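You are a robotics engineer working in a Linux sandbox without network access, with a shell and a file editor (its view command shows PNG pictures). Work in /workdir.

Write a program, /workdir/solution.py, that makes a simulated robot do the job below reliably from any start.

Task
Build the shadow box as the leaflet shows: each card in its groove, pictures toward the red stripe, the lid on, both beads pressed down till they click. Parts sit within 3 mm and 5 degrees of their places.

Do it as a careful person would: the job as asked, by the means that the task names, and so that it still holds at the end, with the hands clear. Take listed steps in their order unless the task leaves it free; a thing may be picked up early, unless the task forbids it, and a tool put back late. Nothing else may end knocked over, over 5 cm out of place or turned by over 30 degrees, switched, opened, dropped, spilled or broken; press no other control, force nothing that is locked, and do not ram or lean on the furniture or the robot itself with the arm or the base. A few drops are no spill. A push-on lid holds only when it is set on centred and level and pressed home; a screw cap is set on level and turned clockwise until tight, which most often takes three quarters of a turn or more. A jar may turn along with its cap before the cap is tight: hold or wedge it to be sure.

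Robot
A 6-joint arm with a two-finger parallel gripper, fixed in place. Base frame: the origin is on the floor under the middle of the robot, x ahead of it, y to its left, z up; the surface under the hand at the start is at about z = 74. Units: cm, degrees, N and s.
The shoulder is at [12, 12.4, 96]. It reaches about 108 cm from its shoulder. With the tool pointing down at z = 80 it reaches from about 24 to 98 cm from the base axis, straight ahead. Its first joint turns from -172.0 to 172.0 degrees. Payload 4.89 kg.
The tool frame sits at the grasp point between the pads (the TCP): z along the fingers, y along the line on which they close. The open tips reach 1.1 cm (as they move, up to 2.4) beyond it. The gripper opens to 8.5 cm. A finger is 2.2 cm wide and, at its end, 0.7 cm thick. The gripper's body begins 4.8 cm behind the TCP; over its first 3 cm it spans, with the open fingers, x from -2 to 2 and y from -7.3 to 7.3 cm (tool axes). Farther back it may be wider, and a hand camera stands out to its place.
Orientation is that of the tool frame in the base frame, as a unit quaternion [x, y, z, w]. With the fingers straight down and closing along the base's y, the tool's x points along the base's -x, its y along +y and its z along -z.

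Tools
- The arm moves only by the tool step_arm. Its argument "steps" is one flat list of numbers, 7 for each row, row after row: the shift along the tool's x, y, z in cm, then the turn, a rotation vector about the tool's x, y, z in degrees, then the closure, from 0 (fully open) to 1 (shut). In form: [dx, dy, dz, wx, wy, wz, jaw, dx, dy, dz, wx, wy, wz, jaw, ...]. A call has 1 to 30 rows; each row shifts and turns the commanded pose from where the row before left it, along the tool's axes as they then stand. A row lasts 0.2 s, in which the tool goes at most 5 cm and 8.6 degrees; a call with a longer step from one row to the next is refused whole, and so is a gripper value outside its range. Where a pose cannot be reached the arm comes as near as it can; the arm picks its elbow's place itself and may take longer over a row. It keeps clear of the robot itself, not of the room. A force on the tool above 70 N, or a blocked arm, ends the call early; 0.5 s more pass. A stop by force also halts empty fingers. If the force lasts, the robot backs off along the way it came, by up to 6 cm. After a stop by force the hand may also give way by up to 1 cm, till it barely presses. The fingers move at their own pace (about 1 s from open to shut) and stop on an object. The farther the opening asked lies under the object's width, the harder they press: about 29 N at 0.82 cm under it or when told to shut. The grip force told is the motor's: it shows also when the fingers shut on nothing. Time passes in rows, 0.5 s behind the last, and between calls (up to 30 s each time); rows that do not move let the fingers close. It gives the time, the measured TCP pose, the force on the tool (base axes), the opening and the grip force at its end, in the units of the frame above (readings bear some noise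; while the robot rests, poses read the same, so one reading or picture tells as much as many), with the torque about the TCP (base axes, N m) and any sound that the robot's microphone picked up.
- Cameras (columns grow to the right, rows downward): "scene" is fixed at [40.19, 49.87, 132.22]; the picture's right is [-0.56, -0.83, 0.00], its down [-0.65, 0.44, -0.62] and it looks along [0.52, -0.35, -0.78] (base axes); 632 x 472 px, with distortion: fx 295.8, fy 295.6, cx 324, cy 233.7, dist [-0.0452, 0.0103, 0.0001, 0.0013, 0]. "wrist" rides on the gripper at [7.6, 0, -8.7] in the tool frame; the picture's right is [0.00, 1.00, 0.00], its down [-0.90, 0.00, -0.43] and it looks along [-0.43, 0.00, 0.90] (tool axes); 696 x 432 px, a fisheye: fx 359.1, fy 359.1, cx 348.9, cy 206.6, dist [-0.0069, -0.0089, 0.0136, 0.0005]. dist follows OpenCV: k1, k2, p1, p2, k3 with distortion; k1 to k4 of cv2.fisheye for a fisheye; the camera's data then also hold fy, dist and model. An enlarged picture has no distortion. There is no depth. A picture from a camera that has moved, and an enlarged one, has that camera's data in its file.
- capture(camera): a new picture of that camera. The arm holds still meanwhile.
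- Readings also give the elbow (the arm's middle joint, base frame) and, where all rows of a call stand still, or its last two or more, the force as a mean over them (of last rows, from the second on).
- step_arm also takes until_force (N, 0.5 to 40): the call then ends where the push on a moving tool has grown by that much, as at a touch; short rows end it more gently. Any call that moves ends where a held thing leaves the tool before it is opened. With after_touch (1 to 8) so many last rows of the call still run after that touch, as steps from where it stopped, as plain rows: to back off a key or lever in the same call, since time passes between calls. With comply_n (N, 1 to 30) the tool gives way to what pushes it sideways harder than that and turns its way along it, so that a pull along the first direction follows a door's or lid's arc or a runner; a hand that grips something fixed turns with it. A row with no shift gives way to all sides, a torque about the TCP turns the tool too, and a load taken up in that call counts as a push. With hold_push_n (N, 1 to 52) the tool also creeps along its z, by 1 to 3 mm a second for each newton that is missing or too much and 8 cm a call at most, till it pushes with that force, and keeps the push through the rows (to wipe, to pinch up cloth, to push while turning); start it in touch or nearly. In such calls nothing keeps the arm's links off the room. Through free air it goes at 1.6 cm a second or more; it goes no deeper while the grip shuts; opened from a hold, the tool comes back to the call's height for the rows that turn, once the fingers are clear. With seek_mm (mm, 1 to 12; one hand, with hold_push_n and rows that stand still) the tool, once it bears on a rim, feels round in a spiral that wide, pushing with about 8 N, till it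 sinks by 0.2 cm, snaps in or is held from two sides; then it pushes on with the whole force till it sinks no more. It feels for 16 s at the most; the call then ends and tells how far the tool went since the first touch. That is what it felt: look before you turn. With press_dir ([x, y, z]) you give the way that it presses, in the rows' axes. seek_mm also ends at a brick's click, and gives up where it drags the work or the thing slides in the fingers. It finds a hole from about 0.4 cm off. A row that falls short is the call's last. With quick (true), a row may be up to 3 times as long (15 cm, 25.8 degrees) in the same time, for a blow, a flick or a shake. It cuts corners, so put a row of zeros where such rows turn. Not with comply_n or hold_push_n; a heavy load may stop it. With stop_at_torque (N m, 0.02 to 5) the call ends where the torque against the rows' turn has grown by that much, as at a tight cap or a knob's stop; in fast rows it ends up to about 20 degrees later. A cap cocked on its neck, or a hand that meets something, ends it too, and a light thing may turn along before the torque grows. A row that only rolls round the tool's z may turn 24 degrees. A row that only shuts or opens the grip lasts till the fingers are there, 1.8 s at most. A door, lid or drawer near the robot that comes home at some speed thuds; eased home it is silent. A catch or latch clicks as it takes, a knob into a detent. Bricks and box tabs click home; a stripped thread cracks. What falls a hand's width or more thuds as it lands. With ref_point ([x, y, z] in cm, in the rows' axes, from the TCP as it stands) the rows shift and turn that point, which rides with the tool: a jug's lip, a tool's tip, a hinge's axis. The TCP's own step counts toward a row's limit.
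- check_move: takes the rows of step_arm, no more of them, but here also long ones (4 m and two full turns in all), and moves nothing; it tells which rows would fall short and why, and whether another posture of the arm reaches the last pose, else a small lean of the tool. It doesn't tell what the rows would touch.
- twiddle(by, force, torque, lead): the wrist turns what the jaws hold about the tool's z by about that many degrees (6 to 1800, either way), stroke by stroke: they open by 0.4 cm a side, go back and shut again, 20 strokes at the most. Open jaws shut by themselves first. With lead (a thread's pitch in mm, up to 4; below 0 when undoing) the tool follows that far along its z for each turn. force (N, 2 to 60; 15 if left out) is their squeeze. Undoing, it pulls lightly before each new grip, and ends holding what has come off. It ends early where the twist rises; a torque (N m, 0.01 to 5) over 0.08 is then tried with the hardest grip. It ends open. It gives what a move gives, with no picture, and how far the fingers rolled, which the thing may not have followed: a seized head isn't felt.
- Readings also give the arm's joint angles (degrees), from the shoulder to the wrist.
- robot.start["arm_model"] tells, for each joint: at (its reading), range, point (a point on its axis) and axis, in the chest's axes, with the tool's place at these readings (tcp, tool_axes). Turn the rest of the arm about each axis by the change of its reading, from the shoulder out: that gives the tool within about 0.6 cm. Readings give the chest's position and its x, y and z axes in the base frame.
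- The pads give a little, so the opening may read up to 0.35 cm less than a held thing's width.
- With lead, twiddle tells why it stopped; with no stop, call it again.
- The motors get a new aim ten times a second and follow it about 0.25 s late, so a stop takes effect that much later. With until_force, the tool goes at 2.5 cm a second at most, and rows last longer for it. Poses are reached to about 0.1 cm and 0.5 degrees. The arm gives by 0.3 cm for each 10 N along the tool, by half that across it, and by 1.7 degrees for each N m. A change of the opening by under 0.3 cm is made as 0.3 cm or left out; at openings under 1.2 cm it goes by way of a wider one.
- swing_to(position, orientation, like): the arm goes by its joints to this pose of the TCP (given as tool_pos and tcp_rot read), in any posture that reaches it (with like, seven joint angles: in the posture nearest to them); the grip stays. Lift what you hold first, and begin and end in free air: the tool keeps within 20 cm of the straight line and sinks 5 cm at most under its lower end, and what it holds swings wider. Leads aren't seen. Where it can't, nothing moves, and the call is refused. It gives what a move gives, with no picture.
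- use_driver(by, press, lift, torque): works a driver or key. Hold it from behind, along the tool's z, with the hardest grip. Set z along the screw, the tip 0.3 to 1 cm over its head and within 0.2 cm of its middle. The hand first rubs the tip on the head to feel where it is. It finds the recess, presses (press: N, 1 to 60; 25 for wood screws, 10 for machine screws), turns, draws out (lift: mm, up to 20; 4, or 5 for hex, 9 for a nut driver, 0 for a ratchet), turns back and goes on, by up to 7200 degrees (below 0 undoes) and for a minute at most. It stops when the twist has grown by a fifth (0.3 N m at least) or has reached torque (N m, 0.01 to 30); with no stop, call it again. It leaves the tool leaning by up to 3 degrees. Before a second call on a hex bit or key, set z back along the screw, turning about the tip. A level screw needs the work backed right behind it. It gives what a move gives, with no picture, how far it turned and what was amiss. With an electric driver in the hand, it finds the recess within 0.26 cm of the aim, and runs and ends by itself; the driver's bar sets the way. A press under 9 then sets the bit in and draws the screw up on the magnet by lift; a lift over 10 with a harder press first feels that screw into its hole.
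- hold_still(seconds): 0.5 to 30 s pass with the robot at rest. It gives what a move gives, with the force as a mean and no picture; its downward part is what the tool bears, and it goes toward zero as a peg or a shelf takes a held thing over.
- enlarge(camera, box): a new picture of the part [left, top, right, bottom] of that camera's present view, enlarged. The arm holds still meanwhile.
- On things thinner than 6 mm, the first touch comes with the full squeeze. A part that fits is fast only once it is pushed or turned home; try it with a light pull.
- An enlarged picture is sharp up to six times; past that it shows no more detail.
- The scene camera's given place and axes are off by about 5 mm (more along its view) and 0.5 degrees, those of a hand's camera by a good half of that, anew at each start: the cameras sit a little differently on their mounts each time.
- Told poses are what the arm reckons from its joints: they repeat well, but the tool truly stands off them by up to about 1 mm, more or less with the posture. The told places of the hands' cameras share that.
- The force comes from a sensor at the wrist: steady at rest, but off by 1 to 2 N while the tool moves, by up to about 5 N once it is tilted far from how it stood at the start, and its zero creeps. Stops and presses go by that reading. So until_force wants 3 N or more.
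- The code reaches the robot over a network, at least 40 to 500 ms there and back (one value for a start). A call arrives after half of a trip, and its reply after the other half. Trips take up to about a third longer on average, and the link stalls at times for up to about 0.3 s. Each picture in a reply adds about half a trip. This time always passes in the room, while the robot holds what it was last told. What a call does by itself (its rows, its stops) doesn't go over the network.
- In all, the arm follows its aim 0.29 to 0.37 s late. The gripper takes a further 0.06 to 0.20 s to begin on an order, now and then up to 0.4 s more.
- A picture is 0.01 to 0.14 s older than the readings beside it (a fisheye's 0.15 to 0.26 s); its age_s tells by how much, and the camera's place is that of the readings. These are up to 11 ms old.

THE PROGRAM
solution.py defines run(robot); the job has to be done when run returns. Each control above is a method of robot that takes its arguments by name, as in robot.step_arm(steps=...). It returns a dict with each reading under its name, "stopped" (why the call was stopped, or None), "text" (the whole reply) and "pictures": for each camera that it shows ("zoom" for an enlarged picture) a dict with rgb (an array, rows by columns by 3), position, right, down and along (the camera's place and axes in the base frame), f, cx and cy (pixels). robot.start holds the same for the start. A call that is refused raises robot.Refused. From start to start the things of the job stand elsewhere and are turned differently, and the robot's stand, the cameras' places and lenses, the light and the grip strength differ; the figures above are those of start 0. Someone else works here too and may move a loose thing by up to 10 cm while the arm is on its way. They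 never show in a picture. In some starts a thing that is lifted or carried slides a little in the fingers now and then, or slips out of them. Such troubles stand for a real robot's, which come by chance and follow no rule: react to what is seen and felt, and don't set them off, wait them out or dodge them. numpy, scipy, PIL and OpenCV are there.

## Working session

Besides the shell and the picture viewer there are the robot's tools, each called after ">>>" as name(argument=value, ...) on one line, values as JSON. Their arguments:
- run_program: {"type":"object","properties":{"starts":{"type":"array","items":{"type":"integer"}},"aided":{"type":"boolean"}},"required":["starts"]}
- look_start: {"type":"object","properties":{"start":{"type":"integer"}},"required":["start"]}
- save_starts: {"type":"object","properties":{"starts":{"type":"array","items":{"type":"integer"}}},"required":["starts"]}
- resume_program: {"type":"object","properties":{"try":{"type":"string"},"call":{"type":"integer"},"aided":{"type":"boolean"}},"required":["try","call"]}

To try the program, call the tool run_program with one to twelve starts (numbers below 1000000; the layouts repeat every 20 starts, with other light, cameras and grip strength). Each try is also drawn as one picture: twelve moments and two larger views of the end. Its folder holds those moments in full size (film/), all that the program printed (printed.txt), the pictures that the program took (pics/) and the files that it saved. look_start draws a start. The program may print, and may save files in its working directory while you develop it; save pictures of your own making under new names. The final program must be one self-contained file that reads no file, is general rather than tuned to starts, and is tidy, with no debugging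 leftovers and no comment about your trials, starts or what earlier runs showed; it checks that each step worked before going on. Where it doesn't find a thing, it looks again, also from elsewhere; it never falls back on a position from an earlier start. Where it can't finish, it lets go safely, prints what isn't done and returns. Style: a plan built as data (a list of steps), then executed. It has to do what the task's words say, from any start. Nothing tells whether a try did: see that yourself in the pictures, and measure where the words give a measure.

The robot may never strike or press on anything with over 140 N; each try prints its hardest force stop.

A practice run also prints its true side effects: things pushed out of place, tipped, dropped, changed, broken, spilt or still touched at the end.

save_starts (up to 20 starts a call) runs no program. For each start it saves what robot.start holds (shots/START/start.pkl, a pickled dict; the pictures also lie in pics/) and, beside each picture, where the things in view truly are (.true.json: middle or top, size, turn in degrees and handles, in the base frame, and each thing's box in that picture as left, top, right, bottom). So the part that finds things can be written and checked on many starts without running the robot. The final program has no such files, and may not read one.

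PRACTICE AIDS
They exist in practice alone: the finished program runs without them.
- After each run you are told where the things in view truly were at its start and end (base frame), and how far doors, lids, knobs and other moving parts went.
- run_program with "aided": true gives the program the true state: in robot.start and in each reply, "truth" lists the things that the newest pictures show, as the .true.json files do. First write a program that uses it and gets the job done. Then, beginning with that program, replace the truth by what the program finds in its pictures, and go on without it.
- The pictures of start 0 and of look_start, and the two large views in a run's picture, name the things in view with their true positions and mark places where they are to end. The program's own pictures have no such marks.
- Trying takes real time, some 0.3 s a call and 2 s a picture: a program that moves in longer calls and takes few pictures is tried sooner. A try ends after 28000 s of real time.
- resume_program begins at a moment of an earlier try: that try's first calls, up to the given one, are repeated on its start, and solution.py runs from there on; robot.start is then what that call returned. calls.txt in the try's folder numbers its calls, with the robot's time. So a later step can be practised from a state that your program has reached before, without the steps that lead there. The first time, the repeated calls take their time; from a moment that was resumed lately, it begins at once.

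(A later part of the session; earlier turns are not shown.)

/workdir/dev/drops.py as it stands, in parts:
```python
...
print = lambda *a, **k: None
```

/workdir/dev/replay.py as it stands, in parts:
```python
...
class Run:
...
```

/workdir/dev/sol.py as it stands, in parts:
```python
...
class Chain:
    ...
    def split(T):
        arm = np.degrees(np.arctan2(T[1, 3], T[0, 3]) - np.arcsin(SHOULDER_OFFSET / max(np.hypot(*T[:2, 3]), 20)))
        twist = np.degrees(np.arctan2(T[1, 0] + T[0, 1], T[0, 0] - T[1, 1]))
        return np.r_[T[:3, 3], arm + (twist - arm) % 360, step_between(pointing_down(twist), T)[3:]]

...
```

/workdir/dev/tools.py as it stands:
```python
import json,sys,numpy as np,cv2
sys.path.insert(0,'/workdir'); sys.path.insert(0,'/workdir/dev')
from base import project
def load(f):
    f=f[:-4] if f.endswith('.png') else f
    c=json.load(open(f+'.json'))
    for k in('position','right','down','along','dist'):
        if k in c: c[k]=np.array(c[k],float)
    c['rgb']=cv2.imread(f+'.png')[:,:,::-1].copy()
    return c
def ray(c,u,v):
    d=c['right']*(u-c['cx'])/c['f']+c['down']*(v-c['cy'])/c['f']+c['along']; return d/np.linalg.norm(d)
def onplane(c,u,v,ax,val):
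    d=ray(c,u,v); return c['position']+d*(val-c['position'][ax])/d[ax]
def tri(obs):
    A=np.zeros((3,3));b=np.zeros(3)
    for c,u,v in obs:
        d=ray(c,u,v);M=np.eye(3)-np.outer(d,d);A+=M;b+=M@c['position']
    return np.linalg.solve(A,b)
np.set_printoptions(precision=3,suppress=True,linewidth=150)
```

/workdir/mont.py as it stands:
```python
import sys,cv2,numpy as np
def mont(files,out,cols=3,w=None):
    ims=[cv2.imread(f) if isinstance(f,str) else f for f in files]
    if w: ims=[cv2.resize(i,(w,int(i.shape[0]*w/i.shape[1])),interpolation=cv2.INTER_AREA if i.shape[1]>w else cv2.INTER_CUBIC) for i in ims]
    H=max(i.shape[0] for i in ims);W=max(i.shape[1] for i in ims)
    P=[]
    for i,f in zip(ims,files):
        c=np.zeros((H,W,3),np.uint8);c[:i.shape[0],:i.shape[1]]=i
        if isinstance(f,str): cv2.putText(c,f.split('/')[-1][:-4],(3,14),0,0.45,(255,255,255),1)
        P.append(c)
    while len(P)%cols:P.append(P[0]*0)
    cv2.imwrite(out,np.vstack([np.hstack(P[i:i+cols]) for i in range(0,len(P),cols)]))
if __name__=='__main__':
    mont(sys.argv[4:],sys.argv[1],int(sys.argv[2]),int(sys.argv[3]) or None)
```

```bash
cd /workdir && cat src/30_vision.py; cat dev/drops.py; cat dev/dbg.py; cat brief.sh show.sh build.sh
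```

```text
# ---------------------------------------------------------------- pictures

class View:
    """A picture and its camera. `lens` corrects what is told: shift, turn and focal length in percent."""

    def __init__(self, picture, opening=None, lens=np.zeros(7), cast=np.zeros(3, np.float32)):
        self.picture, self.lens = picture, lens
        self.told = framed([picture[k] for k in ("right", "down", "along")], picture["position"])
        self.fingers = [] if opening is None else finger_solids(opening)
        self.log = cv2.GaussianBlur(np.log(picture["rgb"].astype(np.float32) + 20), (0, 0), 0.8) - cast
        self.size = np.array(self.log.shape[1::-1])

    @property
    def pose(self):
        return self.told @ nudge(self.lens)

    @property
    def eye(self):
        return self.pose[:3, 3]

    @property
    def tool(self):
        return self.told @ inv(MOUNT)

    def scale(self, point):
        """Pixels to a cm at this point."""
        return self.picture["f"] / norm(point - self.eye, axis=-1)

    def pixels(self, points, lens=None):
        """Where points of the base frame show in the picture."""
        lens, p = self.lens if lens is None else lens, self.picture
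        x, y, z = np.moveaxis(carry(inv(self.told @ nudge(lens)), points), -1, 0)
        z = np.maximum(z, 1e-3)
        a, b, d = x / z, y / z, p.get("dist")
        r2 = a * a + b * b + 1e-12
        if d is not None and p["model"] == "fisheye":
            t = np.arctan(np.sqrt(r2))
            k = t * np.polyval([*d[3::-1], 1], t * t) / np.sqrt(r2)
            a, b = a * k, b * k
        elif d is not None:
            k = np.polyval([d[4], d[1], d[0], 1], np.minimum(r2, 3))
            a, b = (a * k + 2 * d[2] * a * b + d[3] * (r2 + 2 * a * a),
                    b * k + 2 * d[3] * a * b + d[2] * (r2 + 2 * b * b))
        gain = 1 + lens[6] / 100
        return np.stack([p["cx"] + gain * p["f"] * a, p["cy"] + gain * p.get("fy", p["f"]) * b], -1)

    def rays(self, uv):
        """The directions in which places of an enlarged picture lie."""
        p = self.picture
        flat = (np.asarray(uv) - (p["cx"], p["cy"])) / (p["f"] * (1 + self.lens[6] / 100))
        return unit(np.insert(flat, 2, 1, axis=-1)) @ self.pose[:3, :3].T

    def sees(self, points, solids=()):
        """Which points lie in the picture, behind neither the fingers nor the solids."""
        uv = self.pixels(points)
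        seen = np.all((uv > 3) & (uv < self.size - 4), axis=1)
        cover = moved_solids(self.tool, self.fingers) + list(solids)
        seen[seen] = first_hit(self.eye, points[seen] - self.eye, cover) > 1
        return seen

    def sample(self, uv):
        """The logarithm of the colour at a two-dimensional array of pixel places."""
        return cv2.remap(self.log, uv.astype(np.float32), None, cv2.INTER_LINEAR, borderMode=cv2.BORDER_REPLICATE)

    @cached_property
    def grain(self):
        """For each pixel the doubled angle of the edge there, as a vector that is near 1 long at a clear edge."""
        gx, gy = (cv2.Sobel(self.log, cv2.CV_32F, i, 1 - i, scale=1 / 8) for i in (1, 0))
        xx, yy, xy = (gx * gx).sum(2), (gy * gy).sum(2), (gx * gy).sum(2)
        return np.dstack([yy - xx, -2 * xy]) / (xx + yy + 0.03 ** 2)[..., None]

    def agreement(self, a, b, blur):
        """How well edges of the picture run from points a toward points b close by, within `blur` cm."""
        uv = self.pixels(a)
        x, y = np.moveaxis(unit(self.pixels(b) - uv), -1, 0)
        grain = cv2.GaussianBlur(self.grain, (0, 0), blur * np.median(self.scale(a[:, 0])))
        column, row = np.moveaxis(np.clip(np.round(uv), -1, self.size).astype(int), -1, 0)
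        grain = np.pad(grain, ((0, 1), (0, 1), (0, 0)))[row, column]
        return grain[..., 0] * (x * x - y * y) + grain[..., 1] * 2 * x * y

    def edges_near(self, points, tangents, radius):
        """For each point of an edge: the picture's edge beside it, its normal, and whether there is one."""
        uv = self.pixels(points)
        along = self.pixels(points + 0.01 * tangents) - uv
        end_on = norm(along, axis=1) < 0.002 * self.scale(points)
        along = unit(along)
        normal = along[:, ::-1] * (-1, 1)
        offsets = np.arange(-radius - 1, radius + 1.01, 0.5)
        line = uv[:, None] + offsets[:, None] * normal[:, None]
        profile = np.mean([self.sample(line + t * along[:, None]) for t in (-3, -1.5, 0, 1.5, 3)], axis=0)
        slope = norm(profile[:, 2:] - profile[:, :-2], axis=2)
        before, here, after = slope[:, :-2], slope[:, 1:-1], slope[:, 2:]
        peaks, offsets = np.where((here > before) & (here >= after), here, 0), offsets[2:-2]
        weight = np.minimum(peaks, 0.15) * np.exp(-(offsets / radius) ** 2)
        best = np.arange(len(uv)), weight.argmax(1)
        fine = 0.25 * (before[best] - after[best]) / np.minimum(before[best] - 2 * here[best] + after[best], -1e-6)
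        return uv + (offsets[best[1]] + fine)[:, None] * normal, normal, (peaks[best] > 0.035) & ~end_on


def score_of(fit):
    return fit[1]


def solve(residuals, x, spread, steps):
    """Gauss-Newton steps that let outliers count little; x is drawn to zero by its `spread`."""
    for _ in range(steps):
        r = residuals(x)
        J = np.stack([(residuals(x + d) - r) / 1e-3 for d in 1e-3 * np.eye(len(x))], 1)
        weight, pull = 0.1 / (1 + r * r), 1 / np.square(spread)
        x = x - np.linalg.solve(J.T @ (J * weight[:, None]) + np.diag(pull), J.T @ (r * weight) + pull * x)
    return x


def fit_edges(views, shape, pose_of, x, spread, radii, cover=(), lens_of=lambda x, i: None):
    """Lays a shape on the edges of pictures. Its pose, and the lens of view i, are functions of x.

    Returns x and the support: the share of the shape's visible points that have an edge right at them.
    """
    def gaps(x):
        return np.concatenate([((views[i].pixels(carry(pose_of(x), points), lens_of(x, i)) - uv) * normal).sum(1)
                               for i, points, uv, normal in matches])

    for radius in radii:
        T, matches, visible = pose_of(x), [], 0.0
        for i, view in enumerate(views):
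            view.lens = view.lens if lens_of(x, i) is None else lens_of(x, i)
            edges = shape.outline(view, T)
            seen = view.sees(carry(T, edges.points), moved_solids(T, edges.solids) + list(cover))
            visible += seen.sum() + 0.03 * len(seen)
            if seen.any():
                points, tangents = edges.points[seen], edges.tangents[seen] @ T[:3, :3].T
                uv, normal, found = view.edges_near(carry(T, points), tangents, radius)
                matches.append((i, points[found], uv[found], normal[found]))
        if sum(len(points) for _, points, _, _ in matches) < 6:
            return x, 0.0
        x = solve(lambda x: gaps(x) * 4 / radius, x, spread, 3)
    return x, np.sum(np.abs(gaps(x)) < 1.2) / visible


def fit_pose(views, shape, guess, spread, radii, cover=()):
    """The pose of a shape near a guess, and its support."""
    x, support = fit_edges(views, shape, lambda x: guess @ nudge(x), np.zeros(6), spread, radii, cover)
    return guess @ nudge(x), support


def scores(view, points, tangents, poses, blur):
    """For each pose of these edge points, how well the view bears it out."""
    return view.agreement(carry_all(poses, points), carry_all(poses, points + 0.01 * tangents), blur).mean(1)


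def search_pose(views, shape, guess, spread, blur, cover=(), tries=2000):
    """Tries many poses round a guess, then ever closer round the best, and fits the winner."""
    random, best = np.random.default_rng(0), guess[None]
    for scale in 0.6 ** np.arange(5 + int(max(spread[:3]))):
        poses = np.repeat(best, tries // len(best), axis=0) @ nudges(random.normal(size=(tries, 6)) * spread * scale)
        score = np.zeros(tries)
        for view in views:
            edges = shape.outline(view, best[0])
            seen = view.sees(carry(best[0], edges.points), moved_solids(best[0], edges.solids) + list(cover))
            i = random.permutation(np.flatnonzero(seen))[:150]
            score += len(i) and len(i) * scores(view, edges.points[i], edges.tangents[i], poses, blur * scale)
        best = poses[np.argsort(-score)[:40]]
    return fit_pose(views, shape, best[0], spread, (5, 3, 2), cover)


def calibrate(views, case, cover):
    """The correction of the hand's camera and the case's pose on which views of it agree, and the support."""
    def case_of(x):
        return case @ nudge([*x[7:10], 0, 0, x[10]])

    def gaps(x):
        return np.concatenate([view.pixels(carry(case_of(x), points), x[:7]) - uv for view, uv in places]).ravel() / 10

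    points, spread = CASE.points[::10], [0.3] * 6 + [0.6] + [1] * 4
    singly = [search_pose([view], CASE, case, [0.5, 0.5, 0.4, 0.3, 0.3, 0.7], 0.3, cover) for view in views]
    places = [(view, view.pixels(carry(pose, points))) for view, (pose, _) in zip(views, singly)]
    x, support = fit_edges(views, CASE, case_of, solve(gaps, np.zeros(11), spread, 6), spread, (5, 3, 2), cover,
                           lens_of=lambda x, i: x[:7])
    return x[:7], case_of(x), support


def match_flat(view, area, reach, cell, headings, feature, patches):
    """Searches the plane of the pose `area`, within `reach` (x, y) of it, for a pattern of rectangles.

    A patch is (x0, x1, y0, y1, weight); the weighted means of the feature are summed. Returns pose and score.
    """
    margin = np.abs(np.array(patches)[:, :4]).max() + cell
    half = int((np.hypot(*reach) + margin) / cell)
    n, pad = 2 * half + 1, int(margin / cell)
    grid = np.dstack([*np.meshgrid(*[np.arange(-half, half + 1) * cell] * 2, indexing="ij"), np.zeros((n, n))])
    points = carry(area, grid)
    seen = view.sees(points.reshape(-1, 3)).reshape(n, n)
    if not seen.any():
        return area, 0.0
    values = feature(view.sample(view.pixels(points)))
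    values = np.where(seen, values - values[seen].mean(), 0).astype(np.float32)
    inner, best = grid[pad:n - pad, pad:n - pad], (area, -np.inf)
    for heading in headings:
        sums = cv2.integral(cv2.warpAffine(values, cv2.getRotationMatrix2D((half, half), -heading, 1), (n, n)))
        score = 0
        for *bounds, weight in patches:
            i0, i1, j0, j1 = np.round(np.array(bounds) / cell + 0.5).astype(int) + pad
            window = [[sums[i:i + n - 2 * pad, j:j + n - 2 * pad] for j in (j0, j1)] for i in (i0, i1)]
            score += weight * (window[1][1] - window[1][0] - window[0][1] + window[0][0]) / ((i1 - i0) * (j1 - j0))
        score[np.any(np.abs(carry(spin("z", heading), inner)[..., :2]) > reach, axis=2)] = -np.inf
        at = np.unravel_index(score.argmax(), score.shape)
        if score[at] > best[1]:
            best = area @ spin("z", heading) @ shift(*inner[at]), score[at]
    return best


def redness(log):
    return log[..., 0] - log[..., 1]


def find_board(view):
    """The rough pose of the light board on the table, its back away from the robot, and the support."""
    x0, x1, y0, y1 = BOARD
    wide = (x1 - x0) / 2
    patches = [(-wide, wide, y0, y1, 1), (-wide - 3, -wide, y0, y1, -0.35), (wide, wide + 3, y0, y1, -0.35),
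               (-wide, wide, y0 - 3, y0, -0.15), (-wide, wide, y1, y1 + 3, -0.15)]

    def wood(log):
        return np.minimum(redness(log), np.percentile(redness(view.log), 80)) + 0.15 * log[..., 1].clip(4.5, 5.3)

    area = shift(45, 0, TABLE_Z + BOARD_THICKNESS)
    pose, _ = match_flat(view, area, (50, 85), 1.0, np.arange(-90, 90, 2), wood, patches)
    if pose[:2, 0] @ pose[:2, 3] < 0:
        pose = pose @ spin("z", 180)
    return fit_pose([view], BARE_BOARD, pose @ shift(wide - x1), [3, 3, 0.01, 0.01, 0.01, 3], (8, 5, 3, 2))


def find_leaflet(view, kit):
    """The pose of the leaflet behind the board, which is redder than the table, and the support."""
    w, paper = LEAFLET_HALF, BACK_LOOK[0] - 0.04
    patches = [(0, 4, -w, w, 1), (-1.5, 0, -w, w, -0.4), (0, 4, -w - 5, -w - 1, -0.15), (0, 4, w + 1, w + 5, -0.15)]
    area = kit @ shift(BOARD[1] + 9, 0, -BOARD_THICKNESS)
    pose, _ = match_flat(view, area, (8, 20), 0.5, np.arange(-20, 21), lambda log: redness(log).clip(paper - 0.1, paper), patches)
    return search_pose([view], LEAFLET, pose, [0.2, 0.7, 0.01, 0.01, 0.01, 0.5], 0.4)


def tinted(view, uv, looks):
    """Which pixel places have the tint of one of the looks."""
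    log = view.sample(uv)
    tints = (log - log[..., 1:2])[..., ::2]
    return np.any([norm(tints - look[:2], axis=-1) < 0.04 + 0.3 * norm(look) for look in looks], axis=0)


def straight_edges(view, looks):
    """The rays to both ends of the long straight edges in an enlarged picture that have these looks on a side."""
    layers = [np.clip((view.log[..., c] - 3) * 97, 0, 255).astype(np.uint8) for c in (0, 2)]
    found = [cv2.createLineSegmentDetector().detect(layer)[0] for layer in layers]
    ends = np.vstack([np.zeros((1, 1, 4))] + [f for f in found if f is not None]).reshape(-1, 2, 2)
    along, aside = np.linspace(ends[:, 0], ends[:, 1], 9, axis=1), unit(np.diff(ends, axis=1))[..., ::-1] * (-4, 4)
    rays = view.rays(ends[np.any([tinted(view, along + s * aside, looks).mean(1) > 0.5 for s in (1, -1)], axis=0)])
    return rays[norm(rays[:, 0] - rays[:, 1], axis=1) > 0.05]


def edges_in_space(views, looks, known):
    """The end points of such edges on which the views agree, and which lie on none of the known solids."""
    found = [np.zeros((0, 2, 3))]
    for (first, a), (second, b) in permutations([(view, straight_edges(view, looks)) for view in views], 2):
        planes = unit(np.cross(b[:, 0], b[:, 1]))
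        ranges = (planes @ (second.eye - first.eye)) / (a @ planes.T + 1e-9)
        ends = (first.eye + ranges[..., None] * a[:, :, None]).transpose(0, 2, 1, 3)
        toward = unit(ends.mean(2) - second.eye)
        fits = np.all((ends[..., 2] > TABLE_Z - 0.3) & (ends[..., 2] < TABLE_Z + 26), axis=2)
        fits &= norm(toward - unit(b.sum(1)), axis=2) < 0.5 * norm(b[:, 0] - b[:, 1], axis=1)
        found.append(ends[fits & (norm(ends[:, :, 0] - ends[:, :, 1], axis=2) < 18)])
    ends = np.vstack(found)
    points = np.linspace(ends[:, 0], ends[:, 1], 9, axis=1)
    free = np.median(distance_to(known, points), axis=1) > 0.2
    ends, points = ends[free], points[free]
    if not len(ends):
        return ends
    agreed = sum(view.agreement(points[:, :-1], points[:, 1:], 0.1).mean(1) for view in views) / len(views)
    return ends[np.argsort(-agreed * norm(ends[:, 0] - ends[:, 1], axis=1) ** 0.3)[:200]]


def find_plates(views, shape, half, looks, ground, known):
    """Poses, with their support, of a flat thing of this half size and these looks, clear of the known solids."""
    def likeness(pose):
        return max(look_score(views, pose @ shift(z=face), half, sides, known) for sides in {looks, looks[::-1]})

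    def clear(poses):
        gaps = distance_to(known, carry_all(poses, rim.points))
        return (gaps.min(1) > -0.7) & (np.median(gaps, axis=1) > 0.15)
< truncated lines 288-294 >
...      rolls = nudges(np.outer(np.arange(0, 360, 6), (0, 0, 0, 1, 0, 0)))
            middle = shift(along, across) @ spin("z", 0 if along == half[0] else 90)
            poses.append(framed([x, y, np.cross(x, y)], a) @ rolls @ middle)
    if not poses:
        return []
    poses = np.vstack(poses)
    poses[poses[:, 2, 2] < 0] @= spin("x", 180)
    rim = Shape.of([block(-half[0], half[0], -half[1], half[1], 0, 1e-3)], 1.5)
    poses = poses[distance_to(ground, carry_all(poses, rim.points[:4])).min(1) > -0.6]
    score = sum(scores(view, rim.points[4:], rim.tangents[4:], poses, 0.25) for view in views)
    poses, score = poses[np.argsort(-score)[:8000]], -np.sort(-score)[:8000]
    border = carry_all(poses, rim.points[4:] * 0.92)
    score += sum(tinted(view, view.pixels(border), looks).mean(1) for view in views)
    poses = poses[np.argsort(-score)[:1500]]
    poses, fits = poses[clear(poses)], []
    for _ in range(60):
        if not len(poses) or len(fits) > 5 or any(support > 0.75 for _, support in fits):
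            break
        guess = poses[0] @ shift(z=-face)
        parallel = np.abs(np.sum(poses[:, :3, :3] * guess[:3, :3], axis=1)).min(1) > 0.99
        poses = poses[~parallel | (norm((poses - poses[0])[:, :3, 3], axis=1) > 0.9)]
        if likeness(guess) > 0.25:
            pose, support = search_pose(views, shape, guess, [0.3, 0.3, 0.3, 2, 2, 2], 0.25, ground + known)
            fits += [(pose, support * min(likeness(pose) / 0.5, 1))] if clear(pose[None])[0] else []
    return fits


def mark_score(views, name, pose, cover):
    """How well the lines of this card's window or print show at the pose."""
    marks, total = CARD_MARKS[name], [0.0] * 10
    for view in views:
        points = carry(pose, marks.points)
        seen = view.sees(points, moved_solids(pose, marks.solids) + cover)
        if seen.any() and abs(unit(view.eye - pose[:3, 3]) @ pose[:3, 2]) > 0.3:
            ahead = carry(pose, marks.points + 0.01 * marks.tangents)
            total += view.agreement(points[seen, None], ahead[seen, None], 0.08).ravel().tolist()
    return np.mean(total)


def look_score(views, pose, half, looks, cover):
    """The share of a flat thing's border that has the looks of its face and back; less where little of it shows."""
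    x, y = np.subtract(half, 0.45)
    border, alike, total = carry(pose, Shape.of([block(-x, x, -y, y, 0, 1e-3)], 0.6).points), 0.0, 0.4
    for view in views:
        seen, facing = view.sees(border, cover), unit(view.eye - pose[:3, 3]) @ pose[:3, 2]
        if abs(facing) > 0.25 and seen.sum() > 20:
            log, look = view.sample(view.pixels(border)[None])[0][seen], looks[int(facing < 0)]
            tints = (log - log[:, 1:2])[:, ::2]
            shown = np.insert(tints, 2, 2 * np.median(norm(np.diff(tints, axis=0), axis=1)), axis=1)
            alike += abs(facing) * np.sum(norm(shown - look, axis=1) < 0.05 + 0.3 * norm(look)) / len(border)
            total += abs(facing) * seen.mean()
    return alike / total


def edge_end(view, end, onward, reach, sharp):
    """The ray to where the edge of a card seen edge on ends: to the first sharp step within reach of `end`, or None."""
    uv, ahead = view.pixels([end, end + 0.01 * onward])
    along = unit(ahead - uv) * view.scale(end)
    middle = uv + np.outer(np.linspace(-reach, reach, 140), along)
    strip = view.sample(middle + np.linspace(-0.05, 0.05, 5)[:, None, None] * along[::-1] * (-1, 1)).mean(0)
    strip = cv2.blur(strip, (1, 5))
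    step = norm(strip[8:] - strip[:-8], axis=1)
    first = np.argmax(step > sharp)
    return view.rays(middle[4 + first + step[first:first + 8].argmax()]) if step[first] > sharp else None


def sight_held_card(view, pose):
    """The pose of a card that may have slid and swung in the fingers, as far as the two ends of its edge tell it."""
    high, wide = CARD_HALF
    tool, outward = view.tool, pose[:3, 1] * np.sign(carry(inv(pose), view.eye)[1])
    ray = edge_end(view, carry(tool, (PAD_HALF, 0, TIP - 1.5)), -outward, 0.9, 0.27)
    if ray is not None:
        entry = view.eye + ray * (PAD_HALF - carry(inv(tool), view.eye)[0]) / (ray @ tool[:3, 0])
        pose = pose @ shift(carry(inv(pose), entry)[0] - high)
    grip, corner = tool @ shift(z=TIP - 1), carry(pose, (-high, 0, 0)) + wide * outward
    ray = edge_end(view, corner, -pose[:3, 0], 1.7, 0.11)
    if ray is None:
        return pose
    normal = np.cross(ray, tool[:3, 1])
    swing = (view.eye - corner) @ normal / (np.cross(tool[:3, 1], corner - grip[:3, 3]) @ normal)
    return grip @ spin("y", np.degrees(swing)) @ inv(grip) @ pose


def spot_beads(view, solids):
    """The rough places of round red things of a bead's size that rest on the solids."""
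    red, places = (redness(view.log) > BEAD_REDNESS).astype(np.uint8), []
    for outline in cv2.findContours(red, cv2.RETR_EXTERNAL, cv2.CHAIN_APPROX_NONE)[0]:
        middle, radius = cv2.minEnclosingCircle(outline)
        if len(outline) > 25 and cv2.contourArea(cv2.convexHull(outline)) > 1.8 * radius ** 2:
            ray = view.rays([middle])
            place = view.eye + ray[0] * (min(first_hit(view.eye, ray, solids)[0], 200) - BEAD_RADIUS / abs(ray[0, 2]))
            if 0.75 < radius / view.scale(place) / BEAD_RADIUS < 1.7:
                places.append(place)
    return places


def crossing(eyes, points):
    """Where the lines of sight from the eyes through the points come closest together."""
    rays = unit(np.subtract(points, eyes))
    across = np.eye(3) - rays[:, :, None] * rays[:, None]
    return np.linalg.solve(across.sum(0), np.einsum("nij,nj->i", across, eyes))


def hole_vote(view, pose):
    """Above zero where a dark hole shows just as this pose of the bead has it, below where it fails to."""
    if unit(pose[:3, 3] - view.eye) @ pose[:3, 2] < 0.3:
        return 0.0
    rings = np.array([ring(0, 0, BEAD_PROFILE[0][0], radius)[:, 0] for radius in (0.2, 0.6)])
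    inside, around = view.sample(view.pixels(carry(pose, rings)))[..., 0]
    return np.clip(around - inside, 0, 0.4).mean() - 0.12


def sight_bead(view, guess, known):
    """The pose of a bead near a guess, and the support. Of its place, the `known` axes give its distance."""
    pose, support = search_pose([view], BEAD, guess, [0.2, 0.2, 0.3, 0.01, 0.01, 0.01], 0.1)
    ray, gap = pose[:3, 3] - view.eye, (guess - pose)[:3, 3]
    return shift(*ray * (ray[known] @ gap[known]) / (ray[known] @ ray[known])) @ pose, support


def fit_bead(views, place):
    """The pose of a bead near a place, in whichever way it rests, and the support."""
    lens, spread, fits = views[0].lens, [0.3, 0.3, 0.3, 15, 15, 1] + [0.06] * 2 * len(views), []
    for guess in (shift(*place) @ rest for rest in BEAD_RESTS):
        x, support = fit_edges(views, BEAD, lambda x: guess @ nudge(x), np.zeros(len(spread)), spread, (14, 9, 6, 4, 3),
                               lens_of=lambda x, i: lens + np.pad(x[6 + 2 * i:8 + 2 * i], (0, 5)))
        fits.append((guess @ nudge(x), support, sum(hole_vote(view, guess @ nudge(x)) for view in views)))
    return max(fits, key=lambda fit: fit[1] + 0.5 * fit[2])[:2]



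# ======== forced drops with real recovery (test only)
_rng = [None]; _dropped = set()
_fit_in = Job.fit_in
def _drop_fit(job, place, measure, depth, step):
    part, arm = job.held, job.arm
    kind = 'card' if part.shape is CARD else 'lid' if part.shape is LID else 'bead'
    if id(part) in _dropped or kind not in DROP_KINDS or depth == STAND_HEIGHT: return _fit_in(job, place, measure, depth, step)
    _dropped.add(id(part))
    rng = _rng[0] = _rng[0] or np.random.default_rng(int(abs(arm.robot.start['pictures']['scene']['position'][0]) * 1e5) % 100000 + SEED)
    target = shift(z=depth + HOVER) @ place() @ inv(job.in_hand)
    path = job.way(arm.pose, arm.joints, target, arm.opening, load=part.points(job.in_hand)[::4])[0]
    n = int(rng.integers(min(3, len(path)), len(path) + 1)); op = 1 - (arm.opening + 1.1) / 8.5
    rows = [[*step_between(A, B), 1.0 if i < n - 2 else op] for i, (A, B) in enumerate(zip([arm.pose] + path, path[:n + 3]))]
    for i in range(0, len(rows), 30): arm.reading = arm.robot.step_arm(steps=np.ravel(rows[i:i + 30]).tolist())
    log('DROP', part, n, len(path), job.held_pose())
    arm.open_to(arm.opening + 0.3); arm.rise(4)
    raise Trouble('forced drop')
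Job.fit_in = _drop_fit
def _run(robot):
    job = Job(robot); job.carry_out(*PLAN[0])
    for step in PLAN[1:]:
        if (step[0] != 'insert_card' and DROP_KINDS == ('card',)): break
        ok = job.carry_out(*step); log("RESULT", step[1], ok)
        if not ok: break
DROP_KINDS, SEED = ("card",), 1
ATTEMPTS = 7
print = lambda *a, **k: None


# ======== DEBUG
import time as _time, sys as _sys, pickle as _pickle
_STATE = []
np.set_printoptions(precision=2, suppress=True, linewidth=200)
_LOG = open('log.txt', 'w')
_JOB = [None]; _TRUTH = {}; _DEPTH = [0]
def _fmt(v):
    if isinstance(v, (float, np.floating)): return f'{v:.2f}'
    if isinstance(v, np.ndarray) and v.shape == (4, 4):
        T = inv(_JOB[0].kit) @ v if _JOB[0] else v
        return f'<{T[:3, 3]} r{Rotation.from_matrix(T[:3, :3]).as_rotvec(degrees=True).round(1)}>'
    if isinstance(v, Part): return str(v.name or [k for k, p in _JOB[0].parts.items() if p is v][0])
    if isinstance(v, Grasp): return f'G{v.pose[:3, 3]}z{v.pose[:3, 2]}x{v.pose[:3, 0]}'
    if isinstance(v, tuple): return '(' + ', '.join(map(_fmt, v)) + ')'
    if isinstance(v, list): return f'[{len(v)}]' + ''.join(f' {_fmt(e[0])[:22]} {e[1]:.2f}' for e in v if isinstance(e, tuple))
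    return str(v)[:150]
def log(*a):
    print('  ' * _DEPTH[0] + ' '.join(v if isinstance(v, str) else _fmt(v) for v in a), file=_LOG, flush=True)
def _shape(a):
    for v in a:
        if isinstance(v, Shape): return [k for k, g in globals().items() if g is v][0]
    return ''
def _wrap_fn(name):
    f = globals()[name]
    def g(*a, **k):
        if _QUIET[0]: return f(*a, **k)
        _QUIET[0] = True; t = _time.time()
        try: r = f(*a, **k)
        finally: _QUIET[0] = False
        guess = a[2] if name in ('fit_pose', 'search_pose') else None
        if name == 'sight_held_card': log('~' + name, step_between(a[1], r)); return r
        if name in ('sight_bead',): log('~' + name, 'd(tool)', np.r_[a[0].tool[:3, :3].T @ (r[0] - a[1])[:3, 3], a[0].tool[:3, :3].T @ a[1][:3, :3] @ step_between(a[1], r[0])[3:]], r); return r
        log('~' + name, _shape(a), r, *(('d', step_between(guess, r[0])) if guess is not None else ()), *([f'{_time.time() - t:.0f}s'] if _time.time() - t > 2 else []))
        return r
    globals()[name] = g
_QUIET = [False]
for _n in ('fit_pose', 'search_pose', 'calibrate', 'find_board', 'find_leaflet', 'fit_bead', 'sight_bead', 'sight_held_card'): _wrap_fn(_n)
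def _wrap_m(cls, name, ret=True):
    f = getattr(cls, name)
    def g(self, *a, **k):
        t = _time.time()
        if not ret or ret == 'both': log('>' + name, *[v for v in a if isinstance(v, (Part, int, str))], f'[call {_SPY[0].n} t={_SPY[0].last["t"]}]')
        _DEPTH[0] += 1
        try: r = f(self, *a, **k)
        finally: _DEPTH[0] -= 1
        if ret: log('<' + name, r, *[v.pose for v in a if isinstance(v, Part) and name.startswith('spot')], *([f'{_time.time() - t:.0f}s'] if _time.time() - t > 3 else []))
        return r
    setattr(cls, name, g)
for _n in ('insert_card', 'put_lid_on', 'press_bead_on'): _wrap_m(Job, _n, 'both')
for _n in ('stand_card', 'turn_bead_up', 'search', 'survey', 'take', 'set_down', 'drag_card', 'put_card_in_stand'):
    if hasattr(Job, _n): _wrap_m(Job, _n, False)
for _n in ('choose_grasp', 'find_flat', 'spot_bead', 'spot_card', 'spot_lid'): _wrap_m(Job, _n)
_init = Job.__init__
def _i(self, r): _init(self, r); _JOB[0] = self
Job.__init__ = _i
_ti = Trouble.__init__
def _t(self, *a): _ti(self, *a); log('!!TROUBLE', *a, f'[call {_SPY[0].n}] line {_sys._getframe(1).f_lineno}')
Trouble.__init__ = _t
_SPY = [None]
class _Spy:
    def __init__(s, r):
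        s._r = r; s.start = r.start; s.Refused = r.Refused; s.n = 0; s.seen = {}; s.k = 0; s.last = r.start; _SPY[0] = s; s.pics = 0
    def __getattr__(s, name):
        f = getattr(s._r, name)
        def g(**kw):
            r = f(**kw); s.n += 1
            if name in ('capture', 'enlarge'):
                s.k += 1; log(f'.pic{s.k}'); j = _JOB[0]
                _STATE.append(dict(kit=j.kit, lens=j.arm.lens, cast=j.arm.cast, opening=j.arm.opening, tool=j.arm.pose, in_hand=j.in_hand, held=[k for k, p in j.parts.items() if p is j.held], poses={k: p.pose for k, p in j.parts.items()}, truth=r.get('truth')))
                _pickle.dump(_STATE, open('state.pkl', 'wb'))
                for t in r.get('truth', []):
                    key = (t['name'], tuple(t['centre']), t['yaw'], t['tilt'])
                    old = s.seen.get(t['name'], []); _TRUTH[t['name']] = t
                    if not any(np.abs(np.subtract(key[1], o[1])).max() < 0.15 and abs(key[3] - o[3]) < 2 and abs(key[2] - o[2]) < 2 for o in old[-3:]):
                        s.seen[t['name']] = old + [key]
                        T = Rotation.from_quat(s.last['tcp_rot']).as_matrix().T @ (np.array(t['centre']) - s.last['tool_pos'])
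                        if s.k > 1: log('  =truth', key[0][:12], carry(inv(_JOB[0].kit), key[1]), *key[2:], *(('in tool', T) if np.linalg.norm(T) < 7.5 else ()))
            elif name != 'check_move':
                s.last = r
                extra = [l[:110] for l in r['text'].split('\n') if l.split(':')[0] not in ('t', 'tool_pos', 'tcp_rot', 'force', 'mean force', 'wrist_torque', 'gripper_width', 'finger_force', 'joint angles', 'elbow', 'chest position', 'chest axes') and not l.startswith('joints allow')]
                extra = [l[:17] + ' touch' if 'changed by as much' in l else l for l in extra]
                j = _JOB[0]
                if extra or r['stopped']:
                    j and setattr(j.arm, 'reading', r)
                    log(f'#{s.n}', ';'.join(extra), np.array(r['force']), 'w', r['gripper_width'], *([j.held_pose()] if j and j.held else []))
            return r
        return g
_run = run
def run(robot):
    try: _run(_Spy(robot))
    except Exception:
        import traceback; log(traceback.format_exc()); print('EXC')
#!/bin/bash
# brief.sh run from-pattern [n]
./show.sh $1 "$2" 5000 200 | grep -E "DROP|=truth|choose_grasp|TROUBLE|<spot|RESULT|>drag|>put_card|>take|Traceback|Error|left the" | grep -v "in tool.*\] 0$" | sed 's/ card//; s/\[call \([0-9]*\)[^]]*\]/@\1/; s/ line [0-9]*//; s/^ *//' | cut -c1-${4:-150} | head -${3:-60}
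#!/bin/bash
# show.sh run from-pattern [n]
awk -v p="$2" '$0~p{f=1} f' /workdir/runs/$1/log.txt | grep -v "^ *\.pic" | sed 's/  */ /g; s/\[ /[/g; s/ \]/]/g; s/-0\. /0 /g; s/-0\.\]/0]/g; s/ 0\. / 0 /g' | cut -c1-${4:-170} | head -${3:-60}
#!/bin/bash
cd /workdir; cat src/*.py > dev/sol.py; cp dev/sol.py solution.py
for f in "$@"; do cat dev/$f.py >> solution.py; done
```

```bash
cd /workdir && ./brief.sh 021_start1 "DROP red" 50; echo ------; ./brief.sh 021_start13 "DROP cream" 50
```

```text
------
```

```bash
cd /workdir && ls runs | tail -12; ls runs/021_start1; head -c 600 runs/021_start1/log.txt; grep -c . runs/021_start1/log.txt; grep DROP runs/021_start1/log.txt
```

```text
020_start12
020_start16
020_start4
020_start5
020_start7
020_start9
021_start0
021_start1
021_start13
021_start14
021_start18
021_start8
calls.txt
film
film.png
log.txt
pics
printed.txt
solution.py
state.pkl
0
```

```bash
cd /workdir && ls -la runs/021_start1 runs/021_start13 runs/021_start8 runs/020_start1 | head -70; cat runs/021_start1/printed.txt | head; tail -5 runs/021_start1/calls.txt; ls runs/021_start1/pics | wc -l
```

```text
runs/020_start1:
total 1648
drwxr-xr-x  4 agent agent    4096 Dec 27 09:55 .
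drwxr-xr-x 86 agent agent    4096 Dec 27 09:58 ..
-rw-r--r--  1 agent agent    7118 Jan  1  1970 calls.txt
drwxr-xr-x  2 agent agent    4096 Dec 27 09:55 film
-rw-r--r--  1 agent agent 1416525 Jan  1  1970 film.png
-rw-r--r--  1 agent agent   13056 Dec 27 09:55 log.txt
drwxr-xr-x  2 agent agent    4096 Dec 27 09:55 pics
-rw-r--r--  1 agent agent      25 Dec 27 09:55 printed.txt
-rw-r--r--  1 agent agent   86573 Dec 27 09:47 solution.py
-rw-r--r--  1 agent agent  133212 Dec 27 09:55 state.pkl

runs/021_start1:
total 1648
drwxr-xr-x  4 agent agent    4096 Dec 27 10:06 .
drwxr-xr-x 86 agent agent    4096 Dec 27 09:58 ..
-rw-r--r--  1 agent agent    5994 Jan  1  1970 calls.txt
drwxr-xr-x  2 agent agent    4096 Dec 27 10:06 film
-rw-r--r--  1 agent agent 1413454 Jan  1  1970 film.png
-rw-r--r--  1 agent agent       0 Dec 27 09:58 log.txt
drwxr-xr-x  2 agent agent    4096 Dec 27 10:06 pics
-rw-r--r--  1 agent agent       0 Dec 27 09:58 printed.txt
-rw-r--r--  1 agent agent   88123 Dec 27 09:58 solution.py
-rw-r--r--  1 agent agent  153253 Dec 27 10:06 state.pkl

runs/021_start13:
total 1728
drwxr-xr-x  4 agent agent    4096 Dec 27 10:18 .
drwxr-xr-x 86 agent agent    4096 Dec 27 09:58 ..
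-rw-r--r--  1 agent agent   17437 Jan  1  1970 calls.txt
drwxr-xr-x  2 agent agent    4096 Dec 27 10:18 film
-rw-r--r--  1 agent agent 1269784 Jan  1  1970 film.png
-rw-r--r--  1 agent agent       0 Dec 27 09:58 log.txt
drwxr-xr-x  2 agent agent   16384 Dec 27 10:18 pics
-rw-r--r--  1 agent agent       0 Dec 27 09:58 printed.txt
-rw-r--r--  1 agent agent   88123 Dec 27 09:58 solution.py
-rw-r--r--  1 agent agent  354271 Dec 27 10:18 state.pkl

runs/021_start8:
total 1932
drwxr-xr-x  4 agent agent    4096 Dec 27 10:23 .
drwxr-xr-x 86 agent agent    4096 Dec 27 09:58 ..
-rw-r--r--  1 agent agent   20899 Jan  1  1970 calls.txt
drwxr-xr-x  2 agent agent    4096 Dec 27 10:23 film
-rw-r--r--  1 agent agent 1418269 Jan  1  1970 film.png
-rw-r--r--  1 agent agent       0 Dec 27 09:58 log.txt
drwxr-xr-x  2 agent agent   16384 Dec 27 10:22 pics
-rw-r--r--  1 agent agent       0 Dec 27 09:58 printed.txt
-rw-r--r--  1 agent agent   88123 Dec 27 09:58 solution.py
-rw-r--r--  1 agent agent  410710 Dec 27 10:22 state.pkl
286 606.2 s hold_still
287 606.4 s enlarge
288 612.5 s step_arm
289 613.7 s hold_still
290 613.9 s enlarge
146
```

```bash
cd /workdir && python - <<'E'
import re
p='dev/drops.py'; s=open(p).read()
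s=s.replace("print = lambda *a, **k: None","import builtins as _b\nprint = lambda *a, **k: _b.print(*a, **k) if 'file' in k else None")
open(p,'w').write(s)
E
cat dev/replay.py; cat > dev/hist.py <<'E'
import sys, pickle, numpy as np
from numpy.linalg import inv
from scipy.spatial.transform import Rotation
np.set_printoptions(precision=1, suppress=True, linewidth=200)
run, name = sys.argv[1:3]
S = pickle.load(open(f'/workdir/runs/{run}/state.pkl','rb'))
last=None; lastp=None
for k,s in enumerate(S,1):
    t=[t for t in s['truth'] or [] if t['name'].startswith(name)]
    key=[n for n in s['poses'] if n.startswith(name)][0]
    K=inv(s['kit']); out=[]
    if t:
        t=t[0]; c=(K@[*t['centre'],1])[:3]; v=np.r_[c,t['yaw']/10,t['tilt']/10]
        if last is None or np.abs(v-last).max()>.3: out.append(f"T {c} {t['yaw']} {t['tilt']}"); last=v
    p=s['poses'][key]
    if (p is None)!=(lastp is None) or p is not None and np.abs(p-lastp).max()>.3:
        out.append('P None' if p is None else f"P {(K@p)[:3,3]} {Rotation.from_matrix((K@p)[:3,:3]).as_rotvec(degrees=True).round()}")
    lastp=p
    if out: print(k, s['held'], *out)
print(len(S))
E
python dev/hist.py 021_start1 red; python dev/hist.py 021_start13 cream
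```

```text
from tools import load
from sol import *
import glob,pickle,time,json
np.set_printoptions(precision=2,suppress=True,linewidth=180)
class Run:
    def __init__(s,name):
        s.dir=f'/workdir/runs/{name}'; s.files=[f for f in sorted(glob.glob(s.dir+'/pics/*.png'),key=lambda f:int(f.split('/')[-1].split('_')[0])) if '/000_' not in f]
        s.state=pickle.load(open(s.dir+'/state.pkl','rb'))
        if len(s.files)!=len(s.state): print('count mismatch',len(s.files),len(s.state))
    def view(s,k):
        st=s.state[k-1]; f=s.files[k-1]
        return View(load(f)) if 'scene' in f else View(load(f),st['opening'],st['lens'],s.cast(st))
    def cast(s,st):
        if 'cast' in st: return st['cast']
        if not hasattr(s,'c'):
            v=View(load(s.files[1])); w=v.sample(v.pixels(carry(s.state[3]['kit'],np.linspace(BARE_BOARD.points,BARE_BOARD.points/2,5)[1:]))); s.c=np.median(w-w[...,1:2],axis=(0,1))
        return s.c
    def job(s,k):
        st=s.state[k-1]; start=pickle.load(open('/workdir/shots/%d/start.pkl'%(int(s.dir.split('start')[-1])%20),'rb'))
        class R: pass
        r=R(); r.start=start; r.Refused=KeyError; j=Job(r); j.kit=st['kit']; j.arm.lens=st['lens']; j.in_hand=st['in_hand']
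        j.arm.reading=dict(start,tool_pos=st['tool'][:3,3],tcp_rot=Rotation.from_matrix(st['tool'][:3,:3]).as_quat(),gripper_width=st['opening'])
        for n,p in st['poses'].items(): j.parts[n].pose=p
        j.held=j.parts[st['held'][0]] if st['held'] else None
        return j
def draw(view,items,scale=1):
    im=cv2.resize(view.picture['rgb'][:,:,::-1].copy(),None,fx=scale,fy=scale,interpolation=cv2.INTER_CUBIC)
    for (shape,pose),col in zip(items,[(0,255,0),(255,0,255),(255,255,0),(0,255,255)]*5):
        p=carry(pose,shape.points); p=p[view.sees(p,moved_solids(pose,shape.solids))]
        for u in (view.pixels(p)+.5)*scale-.5: cv2.circle(im,tuple((u*16).round().astype(int)),12,col,-1,cv2.LINE_AA,4)
    return im
1 [] T [62.5 59.  80.1] -90.0 0
2 [] T [ 1.  20.8  5.1] -90.0 0
3 [] T [ 2.6 21.3  5.4] -90.0 0
7 [] T [ 2.5 21.   5.1] -90.0 0
15 [] P [ 2.6 21.   5. ] [ -0. -91.   0.]
30 [] T [ 5.  14.5  1.2] -7.0 90 P None
34 [] P [ 4.9 14.4  1.1] [-8. -6. 83.]
37 [] P None
41 [] P [ 4.9 14.4  1.1] [-8. -7. 83.]
44 [] P None
48 [] P [ 4.9 14.4  1.1] [-8. -7. 83.]
51 [] P None
55 [] P [ 4.9 14.4  1.1] [-8. -7. 83.]
58 [] P None
62 [] P [ 4.9 14.4  1.1] [-8. -7. 83.]
65 [] P None
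69 [] P [ 4.9 14.4  1.1] [-8. -7. 83.]
71
1 [] T [ 41.4 -41.4  80.1] -135.0 0
2 [] T [ -6.4 -17.5   5. ] -135.0 0
3 [] T [ -6.5 -18.1   5.4] -135.0 0
7 [] T [ -6.5 -18.    5. ] -135.0 0
11 [] P [ -6.5 -18.    5.1] [  0. -90.  -0.]
105 [] T [ -1.4 -18.8   2.5] -135.0 90 P None
117 [] P [ -1.8 -18.6   2. ] [ -1. -24.  -0.]
120 [] P [ -1.2 -19.    2.2] [ -1. -23.  -0.]
121 [] P None
125 [] P [ -1.5 -18.8   1.2] [-3. 16. -1.]
128 [] P None
132 [] P [ -1.4 -18.5   1.5] [ 3. 13.  1.]
135 [] P None
147 [] P [ -1.6 -18.6   1.8] [ -0. -22.   0.]
150 [] P [ -1.2 -18.5   2.2] [  0. -23.   0.]
151 [] P None
155 [] P [ -1.5 -18.4   1. ] [ 4. 18.  1.]
159 ['cream arch card'] T [ -6.6 -17.7  10.4] 45.0 180
160 [] T [ -6.5 -17.8   5. ] 45.0 180 P None
164 [] P [ -6.5 -17.8   4.9] [ 127.    0. -127.]
168 ['cream arch card'] T [ -6.4 -15.7  11.8] -75.0 90
168
```

```bash
cd /workdir && python mont.py /tmp/m.png 3 520 $(ls runs/021_start1/pics/*.png | grep -v '/000_' | sort -t/ -k4 -n | sed -n 34,36p) $(ls runs/021_start13/pics/*.png | grep -v '/000_' | sort -t/ -k4 -n | sed -n '117,119p')
```

```text
(no output)
```

View /tmp/m.png

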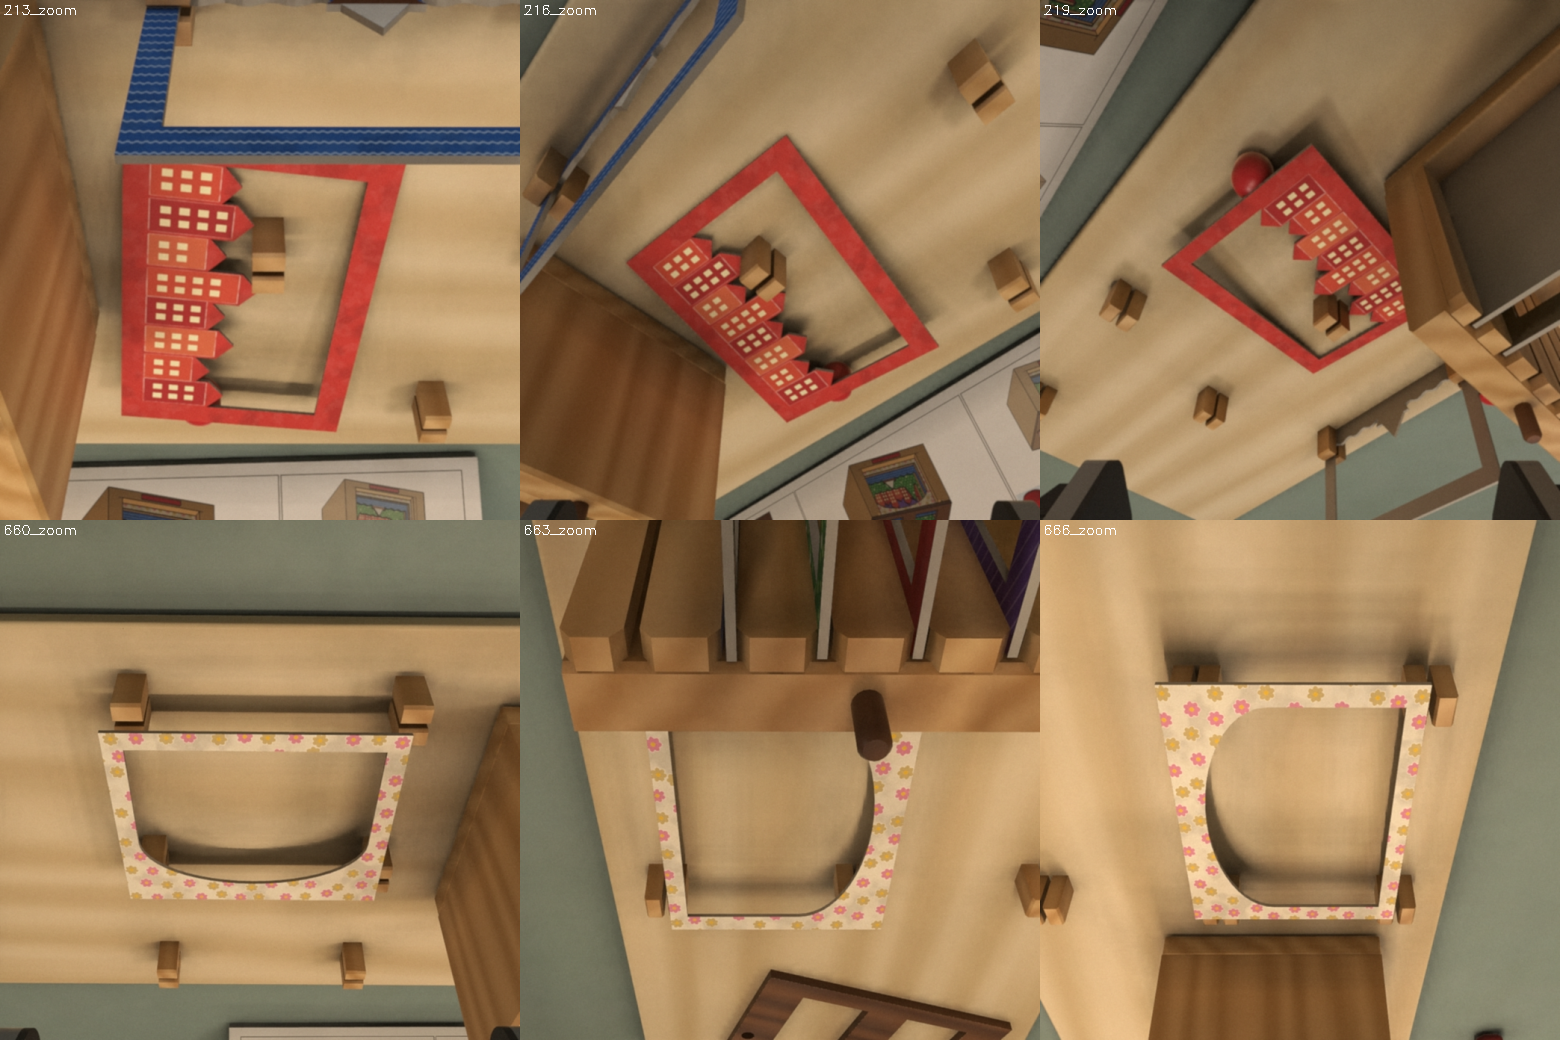

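```bash
cd /workdir && sed -n 283,296p src/30_vision.py; cat > dev/t_tmp4.py <<'E'
from replay import *
import sol
R=Run('021_start13')
for k in range(104,121): print(k, R.files[k-1].split('/')[-1], R.state[k-1]['tool'][:3,3], R.state[k-1]['poses']['cream arch card'] is None)
E
PYTHONPATH=dev:$PYTHONPATH python dev/t_tmp4.py
```

```text
        return max(look_score(views, pose @ shift(z=face), half, sides, known) for sides in {looks, looks[::-1]})

    def clear(poses):
        gaps = distance_to(known, carry_all(poses, rim.points))
        return (gaps.min(1) > -0.7) & (np.median(gaps, axis=1) > 0.15)

    poses, face = [], shape.points[:, 2].max()
    for ends, (along, across) in product(edges_in_space(views, looks, known), (half, half[::-1])):
        for a, b in (ends, ends[::-1]):
            x = unit(b - a)
            y = unit(np.cross((0.01, 0.02, 1), x))
            rolls = nudges(np.outer(np.arange(0, 360, 6), (0, 0, 0, 1, 0, 0)))
            middle = shift(along, across) @ spin("z", 0 if along == half[0] else 90)
            poses.append(framed([x, y, np.cross(x, y)], a) @ rolls @ middle)
104 606_zoom.png [ 41.74 -40.83  88.93] False
105 623_zoom.png [ 39.63 -21.7  110.13] True
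106 626_zoom.png [ 52.5  -25.77 113.23] True
107 629_zoom.png [ 43.94 -34.45 113.24] True
108 632_zoom.png [ 52.58 -34.53 113.97] True
109 635_zoom.png [ 47.24 -21.64 110.16] True
110 638_zoom.png [ 59.92 -25.77 113.26] True
111 641_zoom.png [ 51.49 -34.38 113.31] True
112 644_zoom.png [ 60.14 -34.47 113.95] True
113 648_zoom.png [ 18.97 -24.55 110.03] True
114 651_zoom.png [ 31.73 -28.84 113.2 ] True
115 654_zoom.png [ 23.17 -37.43 113.29] True
116 657_zoom.png [ 31.91 -37.39 114.  ] True
117 660_zoom.png [ 38.02 -38.93  95.41] False
118 663_zoom.png [ 50.45 -38.66  95.36] False
119 666_zoom.png [ 38.17 -51.21  95.42] False
120 670_zoom.png [ 49.74 -50.97  81.6 ] False
```

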